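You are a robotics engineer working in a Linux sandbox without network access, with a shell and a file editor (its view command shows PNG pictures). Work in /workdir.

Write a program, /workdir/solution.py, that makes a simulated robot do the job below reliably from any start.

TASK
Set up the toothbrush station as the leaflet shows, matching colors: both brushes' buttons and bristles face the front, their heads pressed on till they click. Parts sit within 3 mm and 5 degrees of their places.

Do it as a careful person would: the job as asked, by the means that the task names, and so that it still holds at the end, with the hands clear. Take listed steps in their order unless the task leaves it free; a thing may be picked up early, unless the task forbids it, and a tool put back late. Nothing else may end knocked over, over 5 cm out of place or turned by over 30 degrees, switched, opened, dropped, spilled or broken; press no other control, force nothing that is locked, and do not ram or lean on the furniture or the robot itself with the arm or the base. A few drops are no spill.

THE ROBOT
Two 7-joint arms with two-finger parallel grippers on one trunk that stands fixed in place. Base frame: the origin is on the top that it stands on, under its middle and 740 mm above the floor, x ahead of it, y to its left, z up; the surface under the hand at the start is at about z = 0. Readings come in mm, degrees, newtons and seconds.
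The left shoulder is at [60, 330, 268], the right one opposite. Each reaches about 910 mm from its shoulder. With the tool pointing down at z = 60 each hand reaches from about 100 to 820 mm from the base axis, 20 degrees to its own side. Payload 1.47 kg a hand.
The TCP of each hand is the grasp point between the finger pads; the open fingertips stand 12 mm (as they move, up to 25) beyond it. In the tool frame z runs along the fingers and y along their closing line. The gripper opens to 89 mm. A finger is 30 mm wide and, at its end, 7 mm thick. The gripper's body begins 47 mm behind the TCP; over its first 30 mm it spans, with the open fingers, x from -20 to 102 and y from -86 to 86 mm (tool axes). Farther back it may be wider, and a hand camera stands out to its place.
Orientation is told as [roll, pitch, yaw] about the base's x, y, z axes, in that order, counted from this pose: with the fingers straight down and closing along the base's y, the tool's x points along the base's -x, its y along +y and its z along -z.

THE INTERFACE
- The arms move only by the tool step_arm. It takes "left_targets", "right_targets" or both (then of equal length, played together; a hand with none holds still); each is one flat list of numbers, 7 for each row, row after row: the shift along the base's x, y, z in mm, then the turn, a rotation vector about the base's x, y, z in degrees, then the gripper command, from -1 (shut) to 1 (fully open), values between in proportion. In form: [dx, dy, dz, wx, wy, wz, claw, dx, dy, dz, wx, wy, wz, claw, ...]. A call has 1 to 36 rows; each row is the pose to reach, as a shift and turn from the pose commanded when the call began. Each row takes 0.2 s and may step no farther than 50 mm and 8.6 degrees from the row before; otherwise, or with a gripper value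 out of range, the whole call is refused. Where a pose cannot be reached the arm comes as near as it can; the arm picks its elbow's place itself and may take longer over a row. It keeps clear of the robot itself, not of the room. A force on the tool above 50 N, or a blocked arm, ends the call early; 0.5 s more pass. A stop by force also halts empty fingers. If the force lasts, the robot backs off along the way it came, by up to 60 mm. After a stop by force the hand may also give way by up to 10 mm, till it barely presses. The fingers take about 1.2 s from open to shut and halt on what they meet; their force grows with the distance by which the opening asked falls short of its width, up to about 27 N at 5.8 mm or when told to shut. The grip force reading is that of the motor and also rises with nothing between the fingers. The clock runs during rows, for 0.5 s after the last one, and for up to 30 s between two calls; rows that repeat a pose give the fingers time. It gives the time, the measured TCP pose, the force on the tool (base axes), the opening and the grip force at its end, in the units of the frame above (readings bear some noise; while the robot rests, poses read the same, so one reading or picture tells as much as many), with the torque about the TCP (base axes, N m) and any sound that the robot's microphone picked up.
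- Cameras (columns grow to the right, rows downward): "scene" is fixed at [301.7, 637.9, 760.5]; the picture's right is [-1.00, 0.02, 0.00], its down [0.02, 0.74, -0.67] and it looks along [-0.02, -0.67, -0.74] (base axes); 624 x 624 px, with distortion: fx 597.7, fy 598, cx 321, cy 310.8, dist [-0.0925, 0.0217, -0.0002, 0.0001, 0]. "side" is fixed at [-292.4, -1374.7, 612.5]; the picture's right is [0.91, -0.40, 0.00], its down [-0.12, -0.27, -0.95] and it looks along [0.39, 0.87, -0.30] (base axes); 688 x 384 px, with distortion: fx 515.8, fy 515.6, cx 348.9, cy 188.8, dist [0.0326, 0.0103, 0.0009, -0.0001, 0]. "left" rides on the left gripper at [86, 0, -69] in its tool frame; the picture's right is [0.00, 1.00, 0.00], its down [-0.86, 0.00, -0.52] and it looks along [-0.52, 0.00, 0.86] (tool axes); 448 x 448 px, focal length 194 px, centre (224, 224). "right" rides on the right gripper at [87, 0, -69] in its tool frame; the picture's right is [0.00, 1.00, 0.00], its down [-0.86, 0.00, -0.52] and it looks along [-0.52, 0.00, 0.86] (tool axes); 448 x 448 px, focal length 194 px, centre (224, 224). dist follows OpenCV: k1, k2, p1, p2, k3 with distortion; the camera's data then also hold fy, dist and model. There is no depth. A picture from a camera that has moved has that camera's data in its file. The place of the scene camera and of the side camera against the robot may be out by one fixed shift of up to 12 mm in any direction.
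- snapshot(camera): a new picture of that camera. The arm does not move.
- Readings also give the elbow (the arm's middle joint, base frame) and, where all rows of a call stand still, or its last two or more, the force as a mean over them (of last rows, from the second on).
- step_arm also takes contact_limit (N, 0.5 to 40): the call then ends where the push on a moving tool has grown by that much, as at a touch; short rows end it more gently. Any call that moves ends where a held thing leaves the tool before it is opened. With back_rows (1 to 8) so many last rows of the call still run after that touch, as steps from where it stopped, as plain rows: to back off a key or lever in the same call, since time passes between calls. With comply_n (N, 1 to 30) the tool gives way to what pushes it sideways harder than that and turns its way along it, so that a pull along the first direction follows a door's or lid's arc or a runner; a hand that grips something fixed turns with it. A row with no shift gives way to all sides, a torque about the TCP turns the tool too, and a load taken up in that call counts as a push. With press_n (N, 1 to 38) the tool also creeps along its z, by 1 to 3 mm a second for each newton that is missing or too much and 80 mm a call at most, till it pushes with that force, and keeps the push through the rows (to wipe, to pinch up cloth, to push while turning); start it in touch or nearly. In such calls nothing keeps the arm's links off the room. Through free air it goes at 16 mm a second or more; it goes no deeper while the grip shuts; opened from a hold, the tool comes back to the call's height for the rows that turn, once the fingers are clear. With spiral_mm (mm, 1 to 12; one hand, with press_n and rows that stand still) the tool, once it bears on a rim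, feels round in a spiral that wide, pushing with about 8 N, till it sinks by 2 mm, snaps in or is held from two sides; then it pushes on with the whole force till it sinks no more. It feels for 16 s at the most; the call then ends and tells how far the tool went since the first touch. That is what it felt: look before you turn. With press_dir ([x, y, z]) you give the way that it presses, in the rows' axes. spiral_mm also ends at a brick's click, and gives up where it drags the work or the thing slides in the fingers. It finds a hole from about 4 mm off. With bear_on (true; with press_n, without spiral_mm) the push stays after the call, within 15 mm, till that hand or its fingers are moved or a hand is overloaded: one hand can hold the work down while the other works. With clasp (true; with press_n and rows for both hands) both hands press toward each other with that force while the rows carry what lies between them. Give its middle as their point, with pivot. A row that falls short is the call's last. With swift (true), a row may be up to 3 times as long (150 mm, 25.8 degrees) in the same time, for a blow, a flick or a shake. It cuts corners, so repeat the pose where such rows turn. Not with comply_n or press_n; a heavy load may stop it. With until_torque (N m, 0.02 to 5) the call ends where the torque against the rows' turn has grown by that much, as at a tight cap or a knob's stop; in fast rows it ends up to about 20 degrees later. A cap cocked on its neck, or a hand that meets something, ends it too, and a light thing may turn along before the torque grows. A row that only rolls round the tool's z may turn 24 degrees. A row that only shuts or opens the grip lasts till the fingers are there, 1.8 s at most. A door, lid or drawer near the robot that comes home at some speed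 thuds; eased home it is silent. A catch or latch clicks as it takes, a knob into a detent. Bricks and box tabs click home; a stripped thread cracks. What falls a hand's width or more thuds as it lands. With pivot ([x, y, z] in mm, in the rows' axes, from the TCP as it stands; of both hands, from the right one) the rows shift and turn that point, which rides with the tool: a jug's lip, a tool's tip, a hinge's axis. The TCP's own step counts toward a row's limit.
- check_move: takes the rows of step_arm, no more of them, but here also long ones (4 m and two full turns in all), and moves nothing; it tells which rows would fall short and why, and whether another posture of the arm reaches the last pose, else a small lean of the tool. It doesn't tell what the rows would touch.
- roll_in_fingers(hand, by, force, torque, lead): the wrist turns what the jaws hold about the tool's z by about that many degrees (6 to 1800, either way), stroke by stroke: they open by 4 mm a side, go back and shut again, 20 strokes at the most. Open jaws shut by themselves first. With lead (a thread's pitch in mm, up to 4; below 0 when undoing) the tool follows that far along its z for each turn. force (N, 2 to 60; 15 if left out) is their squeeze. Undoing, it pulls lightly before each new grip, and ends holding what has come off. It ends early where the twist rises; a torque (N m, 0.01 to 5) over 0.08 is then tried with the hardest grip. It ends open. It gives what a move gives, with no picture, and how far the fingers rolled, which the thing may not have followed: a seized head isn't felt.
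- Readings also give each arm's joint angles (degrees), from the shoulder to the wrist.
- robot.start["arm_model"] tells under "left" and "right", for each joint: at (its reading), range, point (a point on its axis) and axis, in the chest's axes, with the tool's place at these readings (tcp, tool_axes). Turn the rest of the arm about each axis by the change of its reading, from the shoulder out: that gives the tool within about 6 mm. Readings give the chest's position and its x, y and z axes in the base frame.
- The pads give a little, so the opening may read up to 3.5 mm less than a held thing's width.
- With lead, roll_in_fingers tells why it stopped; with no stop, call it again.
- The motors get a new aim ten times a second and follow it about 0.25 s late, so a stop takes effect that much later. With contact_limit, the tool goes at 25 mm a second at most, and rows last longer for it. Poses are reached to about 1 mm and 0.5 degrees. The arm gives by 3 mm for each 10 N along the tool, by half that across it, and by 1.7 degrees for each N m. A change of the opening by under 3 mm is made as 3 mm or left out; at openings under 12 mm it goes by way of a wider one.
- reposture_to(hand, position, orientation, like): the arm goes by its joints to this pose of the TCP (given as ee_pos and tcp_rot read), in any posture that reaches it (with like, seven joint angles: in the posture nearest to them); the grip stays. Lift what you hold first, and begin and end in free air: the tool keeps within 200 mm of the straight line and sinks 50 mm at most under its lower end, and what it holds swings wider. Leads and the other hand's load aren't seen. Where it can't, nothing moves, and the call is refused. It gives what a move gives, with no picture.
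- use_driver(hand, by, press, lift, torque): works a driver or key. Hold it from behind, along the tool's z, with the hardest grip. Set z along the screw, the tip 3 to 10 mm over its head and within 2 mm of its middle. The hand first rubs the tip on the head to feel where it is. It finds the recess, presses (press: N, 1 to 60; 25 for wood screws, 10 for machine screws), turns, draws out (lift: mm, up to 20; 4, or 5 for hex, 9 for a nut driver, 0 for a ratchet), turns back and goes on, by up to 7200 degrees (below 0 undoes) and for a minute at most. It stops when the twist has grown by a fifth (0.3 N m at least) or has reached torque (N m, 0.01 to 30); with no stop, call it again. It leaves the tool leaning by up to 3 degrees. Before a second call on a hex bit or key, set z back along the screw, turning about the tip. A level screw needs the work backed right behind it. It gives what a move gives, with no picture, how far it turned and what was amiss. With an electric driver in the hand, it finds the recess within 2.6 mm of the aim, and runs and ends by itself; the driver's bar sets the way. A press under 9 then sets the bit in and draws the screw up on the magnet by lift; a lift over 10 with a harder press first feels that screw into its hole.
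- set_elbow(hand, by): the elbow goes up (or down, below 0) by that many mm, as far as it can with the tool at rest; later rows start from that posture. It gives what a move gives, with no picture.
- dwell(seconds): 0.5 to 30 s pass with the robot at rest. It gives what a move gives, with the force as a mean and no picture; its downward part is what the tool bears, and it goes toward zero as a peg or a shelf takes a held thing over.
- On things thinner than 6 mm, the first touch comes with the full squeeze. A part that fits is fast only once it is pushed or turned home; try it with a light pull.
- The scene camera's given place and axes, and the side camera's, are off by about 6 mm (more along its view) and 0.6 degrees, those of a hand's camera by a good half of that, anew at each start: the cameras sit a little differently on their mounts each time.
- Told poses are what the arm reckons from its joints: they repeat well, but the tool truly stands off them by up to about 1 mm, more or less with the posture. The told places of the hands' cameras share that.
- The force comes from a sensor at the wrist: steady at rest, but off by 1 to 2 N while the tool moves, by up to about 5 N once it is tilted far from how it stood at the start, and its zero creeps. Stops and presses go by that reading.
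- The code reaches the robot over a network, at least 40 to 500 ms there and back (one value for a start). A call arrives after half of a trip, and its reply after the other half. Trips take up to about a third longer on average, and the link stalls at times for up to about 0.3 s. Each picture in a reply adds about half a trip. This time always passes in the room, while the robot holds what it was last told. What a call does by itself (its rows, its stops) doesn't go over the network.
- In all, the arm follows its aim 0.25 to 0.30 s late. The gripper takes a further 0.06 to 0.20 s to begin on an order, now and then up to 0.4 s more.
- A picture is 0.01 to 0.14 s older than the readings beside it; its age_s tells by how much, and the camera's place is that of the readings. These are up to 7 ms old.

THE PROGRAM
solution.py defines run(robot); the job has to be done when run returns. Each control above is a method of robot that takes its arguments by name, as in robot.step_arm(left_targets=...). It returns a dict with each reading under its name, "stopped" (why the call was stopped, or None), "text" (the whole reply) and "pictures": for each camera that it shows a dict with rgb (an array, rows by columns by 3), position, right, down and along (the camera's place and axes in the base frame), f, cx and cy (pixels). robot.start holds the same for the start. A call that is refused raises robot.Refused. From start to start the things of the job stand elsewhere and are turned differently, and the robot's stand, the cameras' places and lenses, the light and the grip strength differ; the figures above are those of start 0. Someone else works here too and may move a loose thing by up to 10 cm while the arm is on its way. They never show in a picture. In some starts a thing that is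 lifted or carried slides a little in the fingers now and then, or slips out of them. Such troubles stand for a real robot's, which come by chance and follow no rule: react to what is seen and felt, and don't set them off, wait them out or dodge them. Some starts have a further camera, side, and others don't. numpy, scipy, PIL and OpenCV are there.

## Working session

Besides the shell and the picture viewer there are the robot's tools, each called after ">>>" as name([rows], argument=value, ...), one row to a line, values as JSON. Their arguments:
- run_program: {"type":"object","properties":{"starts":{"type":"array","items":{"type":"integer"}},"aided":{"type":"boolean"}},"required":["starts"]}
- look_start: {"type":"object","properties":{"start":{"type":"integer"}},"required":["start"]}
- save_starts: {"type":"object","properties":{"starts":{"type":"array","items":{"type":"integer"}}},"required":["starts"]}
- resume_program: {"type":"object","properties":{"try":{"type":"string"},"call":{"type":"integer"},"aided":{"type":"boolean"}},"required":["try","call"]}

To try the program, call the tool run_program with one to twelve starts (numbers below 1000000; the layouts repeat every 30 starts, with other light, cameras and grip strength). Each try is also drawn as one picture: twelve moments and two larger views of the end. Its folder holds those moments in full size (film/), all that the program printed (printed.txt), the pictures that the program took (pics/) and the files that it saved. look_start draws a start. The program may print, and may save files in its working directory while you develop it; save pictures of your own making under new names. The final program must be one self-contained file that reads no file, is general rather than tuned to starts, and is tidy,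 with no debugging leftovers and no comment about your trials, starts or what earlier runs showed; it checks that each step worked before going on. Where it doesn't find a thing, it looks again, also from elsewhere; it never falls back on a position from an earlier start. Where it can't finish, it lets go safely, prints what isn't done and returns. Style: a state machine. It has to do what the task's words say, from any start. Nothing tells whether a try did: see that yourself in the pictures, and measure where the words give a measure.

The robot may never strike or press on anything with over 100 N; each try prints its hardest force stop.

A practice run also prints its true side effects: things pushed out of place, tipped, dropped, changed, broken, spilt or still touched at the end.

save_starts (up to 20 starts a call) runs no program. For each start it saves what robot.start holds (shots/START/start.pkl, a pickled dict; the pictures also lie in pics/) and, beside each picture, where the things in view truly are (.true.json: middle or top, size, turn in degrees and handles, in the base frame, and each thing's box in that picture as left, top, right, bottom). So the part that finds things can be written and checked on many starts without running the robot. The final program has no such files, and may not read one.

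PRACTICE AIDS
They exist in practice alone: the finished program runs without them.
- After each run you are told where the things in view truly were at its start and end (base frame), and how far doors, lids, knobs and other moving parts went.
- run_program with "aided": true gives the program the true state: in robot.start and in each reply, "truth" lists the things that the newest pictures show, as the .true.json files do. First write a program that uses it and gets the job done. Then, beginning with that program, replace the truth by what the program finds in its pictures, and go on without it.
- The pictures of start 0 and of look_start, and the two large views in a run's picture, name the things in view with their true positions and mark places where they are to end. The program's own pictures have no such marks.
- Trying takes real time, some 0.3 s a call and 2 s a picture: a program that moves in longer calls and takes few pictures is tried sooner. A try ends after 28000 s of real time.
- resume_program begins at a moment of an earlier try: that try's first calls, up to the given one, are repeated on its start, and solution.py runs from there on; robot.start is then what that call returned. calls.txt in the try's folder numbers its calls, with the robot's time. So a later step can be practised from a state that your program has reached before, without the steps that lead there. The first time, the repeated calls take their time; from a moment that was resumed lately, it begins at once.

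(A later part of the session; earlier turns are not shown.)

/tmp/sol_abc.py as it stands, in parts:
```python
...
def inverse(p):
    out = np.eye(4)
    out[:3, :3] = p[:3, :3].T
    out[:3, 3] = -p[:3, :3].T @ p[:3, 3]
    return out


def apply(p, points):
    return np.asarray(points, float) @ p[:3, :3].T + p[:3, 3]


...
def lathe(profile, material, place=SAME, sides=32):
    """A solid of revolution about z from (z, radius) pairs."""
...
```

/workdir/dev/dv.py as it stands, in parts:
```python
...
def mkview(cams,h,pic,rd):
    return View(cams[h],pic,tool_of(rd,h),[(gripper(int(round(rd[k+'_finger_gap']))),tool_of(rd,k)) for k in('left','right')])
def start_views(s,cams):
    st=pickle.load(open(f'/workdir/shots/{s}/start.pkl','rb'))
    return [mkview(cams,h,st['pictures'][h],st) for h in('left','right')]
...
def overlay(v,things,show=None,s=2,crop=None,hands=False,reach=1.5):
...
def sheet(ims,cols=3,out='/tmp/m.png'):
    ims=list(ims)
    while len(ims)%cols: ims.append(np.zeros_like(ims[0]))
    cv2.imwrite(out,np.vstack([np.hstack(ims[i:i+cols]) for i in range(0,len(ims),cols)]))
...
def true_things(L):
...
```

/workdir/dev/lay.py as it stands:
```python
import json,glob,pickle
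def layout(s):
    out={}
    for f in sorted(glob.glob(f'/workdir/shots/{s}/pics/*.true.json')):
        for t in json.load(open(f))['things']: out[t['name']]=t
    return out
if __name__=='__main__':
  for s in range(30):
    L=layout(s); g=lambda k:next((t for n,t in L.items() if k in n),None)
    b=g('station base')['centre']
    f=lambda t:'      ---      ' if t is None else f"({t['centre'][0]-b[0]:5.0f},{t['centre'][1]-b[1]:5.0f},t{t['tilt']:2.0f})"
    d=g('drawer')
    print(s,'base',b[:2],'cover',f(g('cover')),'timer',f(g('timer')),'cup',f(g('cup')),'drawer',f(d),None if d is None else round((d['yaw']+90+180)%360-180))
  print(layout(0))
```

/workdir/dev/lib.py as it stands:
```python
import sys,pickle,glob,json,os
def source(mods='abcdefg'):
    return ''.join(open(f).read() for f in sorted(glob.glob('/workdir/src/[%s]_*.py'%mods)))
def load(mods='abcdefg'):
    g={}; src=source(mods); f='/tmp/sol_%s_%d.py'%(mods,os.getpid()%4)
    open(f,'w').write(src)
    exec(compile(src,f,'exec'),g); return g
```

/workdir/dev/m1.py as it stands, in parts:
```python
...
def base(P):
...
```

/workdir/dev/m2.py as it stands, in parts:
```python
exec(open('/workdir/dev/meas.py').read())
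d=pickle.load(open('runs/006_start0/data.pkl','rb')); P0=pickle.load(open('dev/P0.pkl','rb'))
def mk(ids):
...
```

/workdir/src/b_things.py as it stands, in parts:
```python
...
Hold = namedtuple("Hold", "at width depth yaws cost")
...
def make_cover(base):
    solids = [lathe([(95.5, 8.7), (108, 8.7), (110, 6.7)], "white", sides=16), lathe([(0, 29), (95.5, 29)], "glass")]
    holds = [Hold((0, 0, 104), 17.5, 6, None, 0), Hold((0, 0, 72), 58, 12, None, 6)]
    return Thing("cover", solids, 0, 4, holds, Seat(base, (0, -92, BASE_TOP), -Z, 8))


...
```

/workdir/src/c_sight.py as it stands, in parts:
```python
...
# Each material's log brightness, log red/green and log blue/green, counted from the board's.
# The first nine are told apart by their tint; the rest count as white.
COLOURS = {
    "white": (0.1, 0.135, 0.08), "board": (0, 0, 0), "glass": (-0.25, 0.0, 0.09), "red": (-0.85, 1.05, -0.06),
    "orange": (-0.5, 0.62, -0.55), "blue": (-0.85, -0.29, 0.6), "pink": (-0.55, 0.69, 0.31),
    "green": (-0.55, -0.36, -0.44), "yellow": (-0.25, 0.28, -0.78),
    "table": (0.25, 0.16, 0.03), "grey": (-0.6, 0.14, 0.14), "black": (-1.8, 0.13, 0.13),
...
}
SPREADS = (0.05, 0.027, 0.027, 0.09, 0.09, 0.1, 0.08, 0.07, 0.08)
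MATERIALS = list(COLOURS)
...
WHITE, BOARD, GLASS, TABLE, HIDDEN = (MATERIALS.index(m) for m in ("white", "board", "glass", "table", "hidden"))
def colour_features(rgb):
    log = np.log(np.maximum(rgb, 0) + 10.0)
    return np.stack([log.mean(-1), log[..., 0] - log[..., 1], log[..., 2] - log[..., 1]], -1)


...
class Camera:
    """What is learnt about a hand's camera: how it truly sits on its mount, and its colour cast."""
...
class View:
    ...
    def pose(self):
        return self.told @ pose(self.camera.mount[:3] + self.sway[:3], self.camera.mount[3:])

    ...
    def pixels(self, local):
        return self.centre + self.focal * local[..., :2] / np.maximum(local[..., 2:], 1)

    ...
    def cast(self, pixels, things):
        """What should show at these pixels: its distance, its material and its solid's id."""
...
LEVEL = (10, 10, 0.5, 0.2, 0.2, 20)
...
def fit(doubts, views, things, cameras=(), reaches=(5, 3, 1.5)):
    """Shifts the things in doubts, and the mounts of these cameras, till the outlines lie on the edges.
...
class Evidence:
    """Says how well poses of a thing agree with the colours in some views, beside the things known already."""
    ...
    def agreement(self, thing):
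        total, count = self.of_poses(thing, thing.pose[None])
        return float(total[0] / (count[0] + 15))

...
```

View /tmp/m.png

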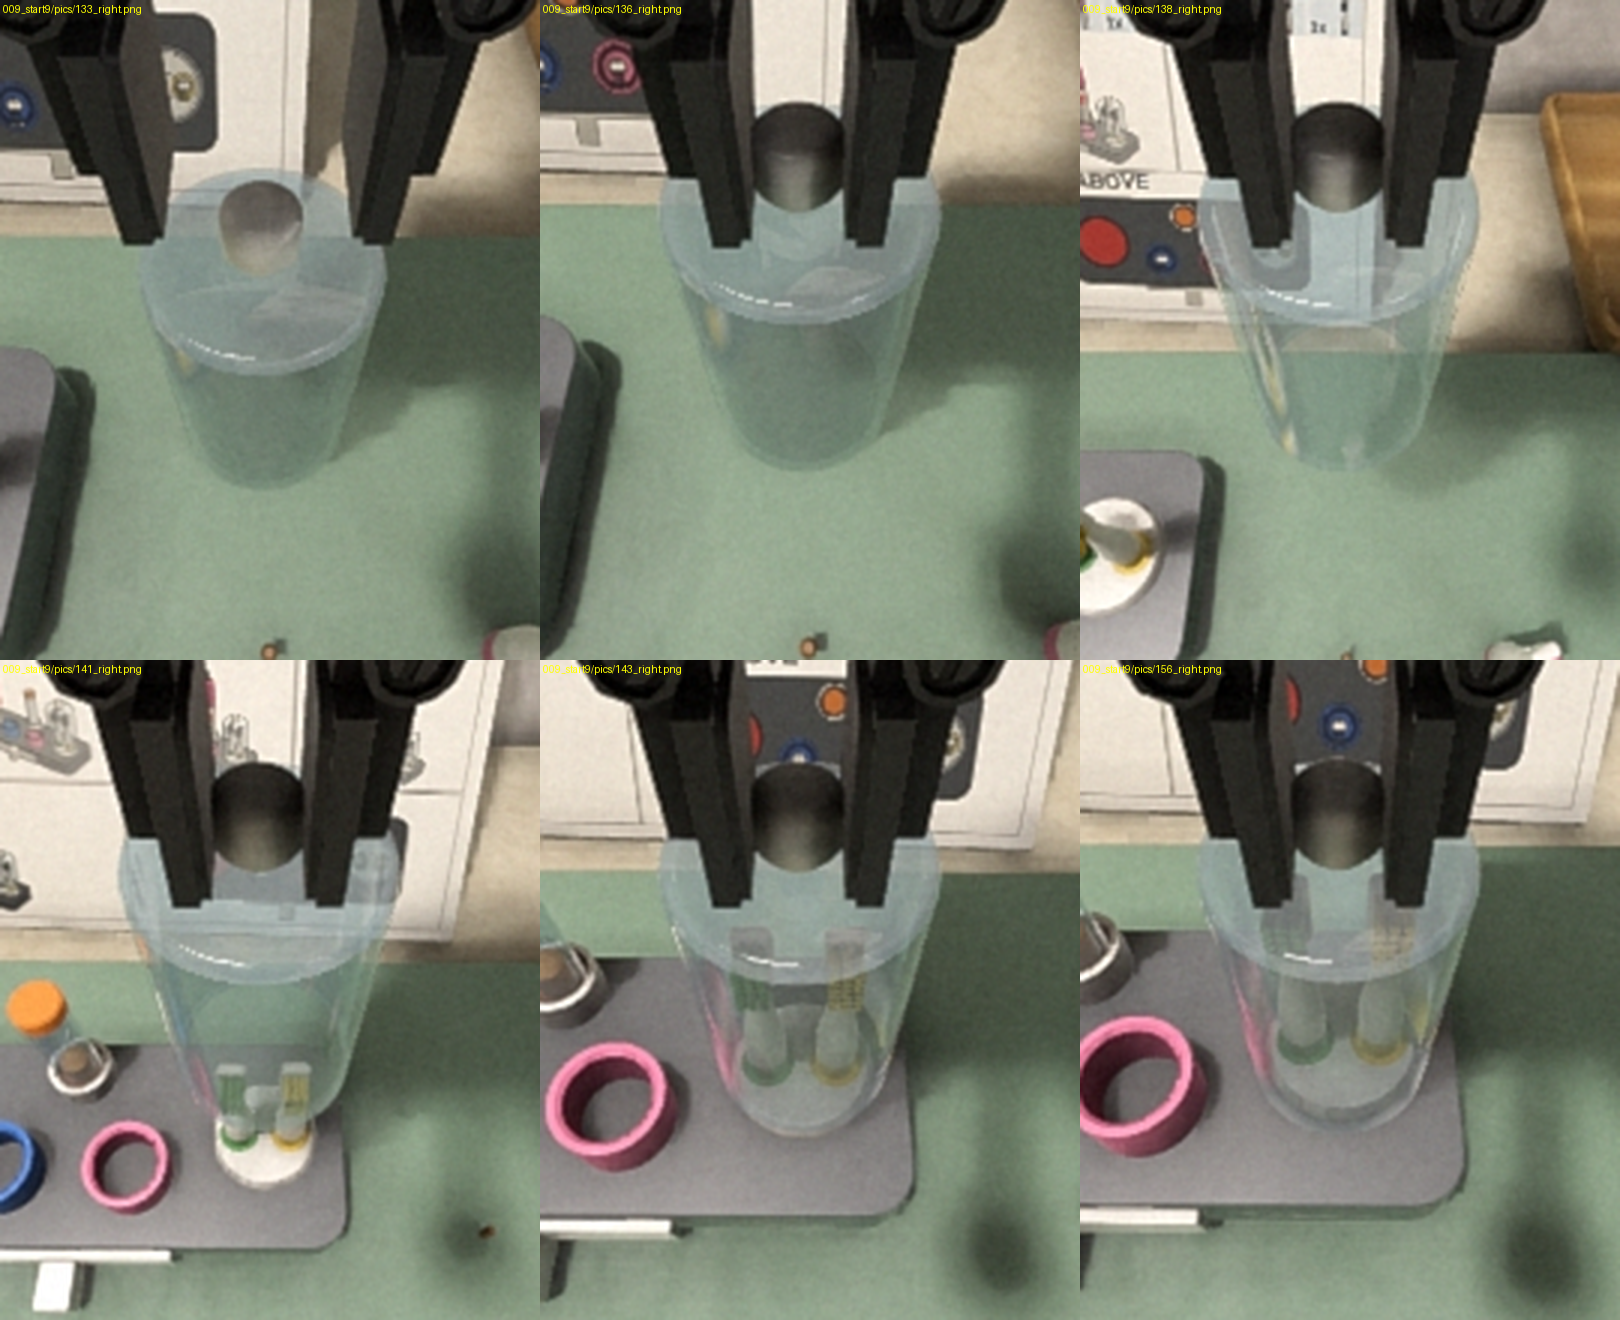

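```bash
cd /workdir; python - <<'E'
p='src/b_things.py'; s=open(p).read()
a=s.index("    solids = [lathe([(95.5, 8.7)"); b=s.index("    holds = [Hold((0, 0, 104)")
s=s[:a]+'''    solids = [lathe([(91.5, 29), (93.5, 28.8), (95.5, 26.5)], "lid"), lathe([(0, 28.8), (91.5, 28.8)], "glass"),
              lathe([(95.5, 8.7), (106, 8.7), (108.5, 7.4), (110, 4.5)], "steel", sides=16)]
'''+s[b:]
open(p,'w').write(s)
p='src/c_sight.py'; s=open(p).read()
s=s.replace('''    "white": (0.1, 0.135, 0.08), "board": (0, 0, 0), "glass": (-0.25, 0.0, 0.09), "red": (-0.85, 1.05, -0.06),
    "orange": (-0.5, 0.62, -0.55), "blue": (-0.85, -0.29, 0.6), "pink": (-0.55, 0.69, 0.31),
''','''    "white": (0.1, 0.135, 0.08), "board": (0, 0, 0), "glass": (-0.25, 0.0, 0.07), "lid": (-0.1, 0.0, 0.18),
    "red": (-0.85, 1.05, -0.06), "orange": (-0.5, 0.62, -0.55), "blue": (-0.85, -0.29, 0.6), "pink": (-0.55, 0.69, 0.31),
''').replace("SPREADS = (0.05, 0.027, 0.027, 0.09","SPREADS = (0.05, 0.027, 0.027, 0.035, 0.09").replace("first nine","first ten")
open(p,'w').write(s)
E
cat > dev/t4.py <<'E'
from dv import *
np.set_printoptions(precision=2)
D=[]
for r,s in(('005_start0',0),('006_start0',0),('007_start2',2),('009_start9',9)):
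    cams={'left':Camera(),'right':Camera()}; SV=start_views(s,cams)
    X_=pickle.load(open(f'../runs/{r}/data.pkl','rb')); V=[mkview(cams,x[0],x[2],x[3]) for x in X_]
    T=true_things(layout(s)); base=T[1]; base.pose[2,3]=8.6
    if s==9: sel=[V[i] for i in (3,4,5,9,10,17)]+SV
    else: sel=V[:10]+SV
    for k in range(2): r_=fit({base:(.3,.3,.3,.1,.1,.2)},sel,T[:2],list(cams.values()),reaches=(12,8,5,3,1.5))
    print(r,len(V),r_[base],cams['left'].mount,cams['right'].mount)
    for x,v in zip(X_,V):
        L=layout(s)
        if len(x)>4 and x[4]: L.update({t['name']:t for t in x[4]})
        T=true_things(L); cov=next((t for t in T if t.name=='cover'),None)
        if cov is None: continue
        g=np.stack(np.meshgrid(np.arange(448),np.arange(448)),-1)[::2,::2].reshape(-1,2)
        d,m,so=v.cast(g,T); f=colour_features(v.rgb[::2,::2].reshape(-1,3))[:,1:]-v.balance
        lid=f[m==MATERIALS.index('lid')]; wall=f[m==GLASS]
        if len(lid)<40 or len(wall)<20: continue
        p0=cov.pose; a=Evidence([v],[t for t in T if t is not cov]).agreement(cov); mt=fit({cov:LEVEL},[v],T)[cov]
        print('  ',x[1],len(lid),'lid',np.median(lid,0),lid.std(0),'wall',np.median(wall,0),wall.std(0),'agree %.2f share %.2f'%(a,mt.share),cov.pose[:3,3]-p0[:3,3])
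        D.append((v,T,cov))
ims=[]
for v,T,cov in D[::max(1,len(D)//10)][:10]:
    u=v.pixels(apply(inverse(v.pose)@cov.pose,cov.middle)).astype(int); u=np.clip(u,70,378)
    ims.append(overlay(v,T,[cov],s=3,crop=(u[0]-55,u[1]-70,u[0]+55,u[1]+70)))
sheet(ims,5)
E
cd dev; python t4.py
```

```text
005_start0 10 Match(share=np.float64(0.8628530068290766), length=np.float64(9274.407230006787)) [  0.21  -0.2  -10.25  -0.22  -0.01  -0.47] [-2.82 -2.17 -2.21 -0.33  0.22 -0.22]
006_start0 42 Match(share=np.float64(0.8387435980427396), length=np.float64(16357.575652865726)) [  1.39  -0.32 -11.15  -0.04   0.    -0.6 ] [-2.08 -2.43 -3.81 -0.28  0.13 -0.17]
   base 278 lid [0.07 0.11] [0.06 0.05] wall [0.02 0.07] [0.03 0.03] agree -0.11 share 0.65 [ 1.07 -0.99 -0.18]
   base 120 lid [0.14 0.08] [0.02 0.02] wall [0.06 0.06] [0.07 0.03] agree -0.13 share 0.52 [ 1.83 -0.92 -0.24]
   base 81 lid [0.14 0.05] [0.04 0.04] wall [0.05 0.07] [0.05 0.03] agree -0.18 share 0.76 [ 2.31 -0.43 -0.24]
   base 145 lid [0.09 0.08] [0.05 0.04] wall [0.02 0.07] [0.04 0.03] agree -0.12 share 0.74 [ 1.01 -0.14 -0.26]
   base 345 lid [0.03 0.1 ] [0.05 0.03] wall [0.   0.07] [0.03 0.03] agree -0.06 share 0.67 [ 0.47  1.95 -0.07]
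   base 357 lid [0.01 0.1 ] [0.04 0.02] wall [-0.01  0.06] [0.03 0.03] agree 0.07 share 0.57 [ 0.66  1.4  -0.07]
   base 111 lid [0.09 0.09] [0.05 0.04] wall [0.02 0.07] [0.03 0.03] agree -0.14 share 0.77 [ 1.34 -0.41 -0.05]
   slot 104 lid [0.1  0.13] [0.03 0.02] wall [0.1  0.07] [0.07 0.04] agree -0.18 share 0.52 [ 2.93 -2.76 -0.39]
   pegs 230 lid [0.14 0.08] [0.04 0.03] wall [0.05 0.08] [0.07 0.04] agree -0.17 share 0.57 [ 0.62 -0.53 -0.15]
   pegs 627 lid [0.1  0.11] [0.04 0.05] wall [0.04 0.08] [0.03 0.03] agree -0.17 share 0.60 [-0.04  0.98  0.28]
   heads 344 lid [0.06 0.12] [0.03 0.02] wall [-0.02  0.05] [0.04 0.03] agree -0.06 share 0.48 [ 0.78  0.43 -0.05]
   heads 168 lid [0.09 0.13] [0.03 0.02] wall [0.03 0.08] [0.05 0.03] agree -0.13 share 0.57 [-0.49  0.06 -0.09]
   heads 182 lid [0.1  0.11] [0.06 0.07] wall [0.03 0.08] [0.05 0.03] agree -0.13 share 0.51 [-0.34  1.15 -0.13]
   heads 275 lid [0.15 0.07] [0.06 0.07] wall [0.04 0.08] [0.05 0.03] agree -0.16 share 0.62 [ 0.36  0.63 -0.47]
   cover 638 lid [0.03 0.1 ] [0.04 0.02] wall [-0.03  0.01] [0.01 0.01] agree -0.07 share 0.50 [ 1.05  0.61 -0.28]
   cover 368 lid [0.08 0.14] [0.03 0.02] wall [0.01 0.07] [0.04 0.03] agree 0.01 share 0.52 [ 2.27 -0.18 -0.46]
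   cover 476 lid [0.08 0.13] [0.04 0.04] wall [0.02 0.06] [0.03 0.03] agree -0.04 share 0.63 [-0.15  1.07 -0.23]
   base 264 lid [0.08 0.12] [0.06 0.05] wall [-0.01  0.07] [0.03 0.03] agree -0.08 share 0.64 [0.35 0.8  0.01]
   base 121 lid [0.15 0.09] [0.03 0.02] wall [0.07 0.08] [0.07 0.03] agree -0.11 share 0.56 [ 0.64 -1.27 -0.14]
   base 158 lid [0.01 0.12] [0.02 0.02] wall [-0.01  0.06] [0.03 0.03] agree 0.15 share 0.54 [ 2.76 -3.41 -0.07]
   base 418 lid [0.04 0.12] [0.02 0.02] wall [-0.01  0.05] [0.03 0.03] agree 0.07 share 0.53 [ 0.2  -1.21 -0.12]
007_start2 19 Match(share=np.float64(0.8150711544725885), length=np.float64(6365.686420946394)) [-0.34 -2.69  1.14  0.17  0.06 -0.09] [ 1.41 -0.49  7.77  0.05 -0.58  0.06]
   green 329 lid [0.06 0.11] [0.04 0.02] wall [0.01 0.05] [0.04 0.03] agree -0.02 share 0.55 [-0.44 -1.48 -0.09]
   green 307 lid [0.02 0.11] [0.04 0.02] wall [0.02 0.05] [0.03 0.03] agree 0.04 share 0.68 [-0.82 -1.1  -0.24]
   green 651 lid [0.05 0.12] [0.03 0.03] wall [0.03 0.07] [0.02 0.03] agree 0.10 share 0.59 [-2.3   0.73  0.16]
   green 436 lid [0.06 0.11] [0.08 0.08] wall [0.04 0.08] [0.02 0.03] agree 0.02 share 0.77 [-0.22 -1.47 -0.62]
   green 733 lid [0.05 0.12] [0.02 0.03] wall [0.03 0.06] [0.02 0.03] agree 0.14 share 0.66 [-2.33  0.48 -0.1 ]
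   yellow 192 lid [0.07 0.14] [0.03 0.01] wall [-0.01  0.07] [0.04 0.02] agree -0.08 share 0.41 [-1.24 -1.81  0.06]
   yellow 69 lid [0.1  0.13] [0.03 0.03] wall [0.05 0.1 ] [0.06 0.04] agree -0.13 share 0.30 [-4.61 -1.8  -0.03]
   yellow 86 lid [0.1  0.13] [0.03 0.02] wall [0.04 0.08] [0.05 0.04] agree -0.16 share 0.41 [ 2.29 -1.94  0.02]
   yellow 890 lid [0.06 0.12] [0.02 0.02] wall [0.03 0.06] [0.02 0.03] agree 0.13 share 0.65 [-2.18  0.91  0.36]
   yellow 845 lid [0.06 0.11] [0.06 0.07] wall [0.03 0.07] [0.02 0.03] agree 0.02 share 0.62 [-2.89  1.25  0.04]
   yellow 742 lid [0.06 0.12] [0.02 0.03] wall [0.03 0.05] [0.02 0.03] agree 0.12 share 0.63 [-2.65  1.13  0.08]
009_start9 24 Match(share=np.float64(0.7644146756400676), length=np.float64(10564.444859858799)) [ 0.95 -0.81  3.35 -0.07  0.19  0.03] [-1.46 -1.54 10.61 -0.37 -0.42 -0.15]
   timer 333 lid [0.02 0.11] [0.04 0.01] wall [-0.01  0.06] [0.02 0.03] agree 0.07 share 0.43 [ 0.5   0.89 -0.21]
   green 364 lid [0.06 0.13] [0.03 0.02] wall [-0.02  0.07] [0.03 0.03] agree -0.07 share 0.32 [-0.2  -0.11 -0.11]
   green 157 lid [0.06 0.13] [0.02 0.01] wall [0.03 0.1 ] [0.04 0.03] agree -0.06 share 0.29 [ 1.01 -0.35  0.01]
   green 610 lid [0.06 0.11] [0.04 0.03] wall [0.02 0.07] [0.03 0.03] agree -0.10 share 0.67 [-1.11 -0.07  0.21]
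   green 728 lid [0.07 0.1 ] [0.05 0.04] wall [0.02 0.07] [0.03 0.03] agree -0.11 share 0.66 [-0.2  -0.35  0.06]
   green 524 lid [0.05 0.11] [0.03 0.02] wall [0.02 0.06] [0.03 0.03] agree -0.05 share 0.74 [-0.39  0.03  0.23]
   yellow 259 lid [0.09 0.13] [0.02 0.02] wall [0.   0.08] [0.05 0.04] agree -0.13 share 0.46 [-0.65 -0.56 -0.16]
   yellow 134 lid [0.08 0.13] [0.03 0.04] wall [0.03 0.13] [0.03 0.04] agree -0.18 share 0.33 [ 3.06  0.   -0.22]
   yellow 608 lid [0.06 0.11] [0.03 0.02] wall [0.02 0.06] [0.03 0.03] agree -0.10 share 0.71 [-0.88 -0.15  0.26]
   yellow 683 lid [0.06 0.11] [0.03 0.02] wall [0.02 0.07] [0.03 0.03] agree -0.12 share 0.71 [-1.08  0.22  0.41]
   yellow 508 lid [0.05 0.12] [0.03 0.03] wall [0.02 0.05] [0.03 0.03] agree -0.06 share 0.74 [-0.73  0.15  0.13]
   cover 907 lid [0.04 0.11] [0.03 0.02] wall [-0.02  0.03] [0.02 0.03] agree -0.05 share 0.55 [-1.33 -0.76 -0.27]
   cover 645 lid [0.03 0.11] [0.04 0.02] wall [-0.02  0.03] [0.02 0.03] agree -0.09 share 0.54 [-0.63 -0.41 -0.17]
   cover 621 lid [0.06 0.12] [0.03 0.02] wall [-0.01  0.04] [0.05 0.03] agree -0.09 share 0.58 [-1.02 -0.98 -0.22]
   cover 656 lid [0.06 0.13] [0.03 0.02] wall [-0.    0.05] [0.07 0.06] agree -0.03 share 0.63 [-1.02 -0.93  0.01]
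   cover 641 lid [0.04 0.11] [0.04 0.03] wall [0.08 0.08] [0.07 0.07] agree -0.18 share 0.60 [-1.01 -0.69  0.08]
   cover 671 lid [0.06 0.11] [0.04 0.04] wall [0.09 0.1 ] [0.08 0.07] agree -0.20 share 0.49 [-0.27 -1.23 -0.11]
   cover 664 lid [0.07 0.12] [0.04 0.05] wall [0.1  0.12] [0.09 0.07] agree -0.19 share 0.52 [ 0.01 -0.39  0.12]
```

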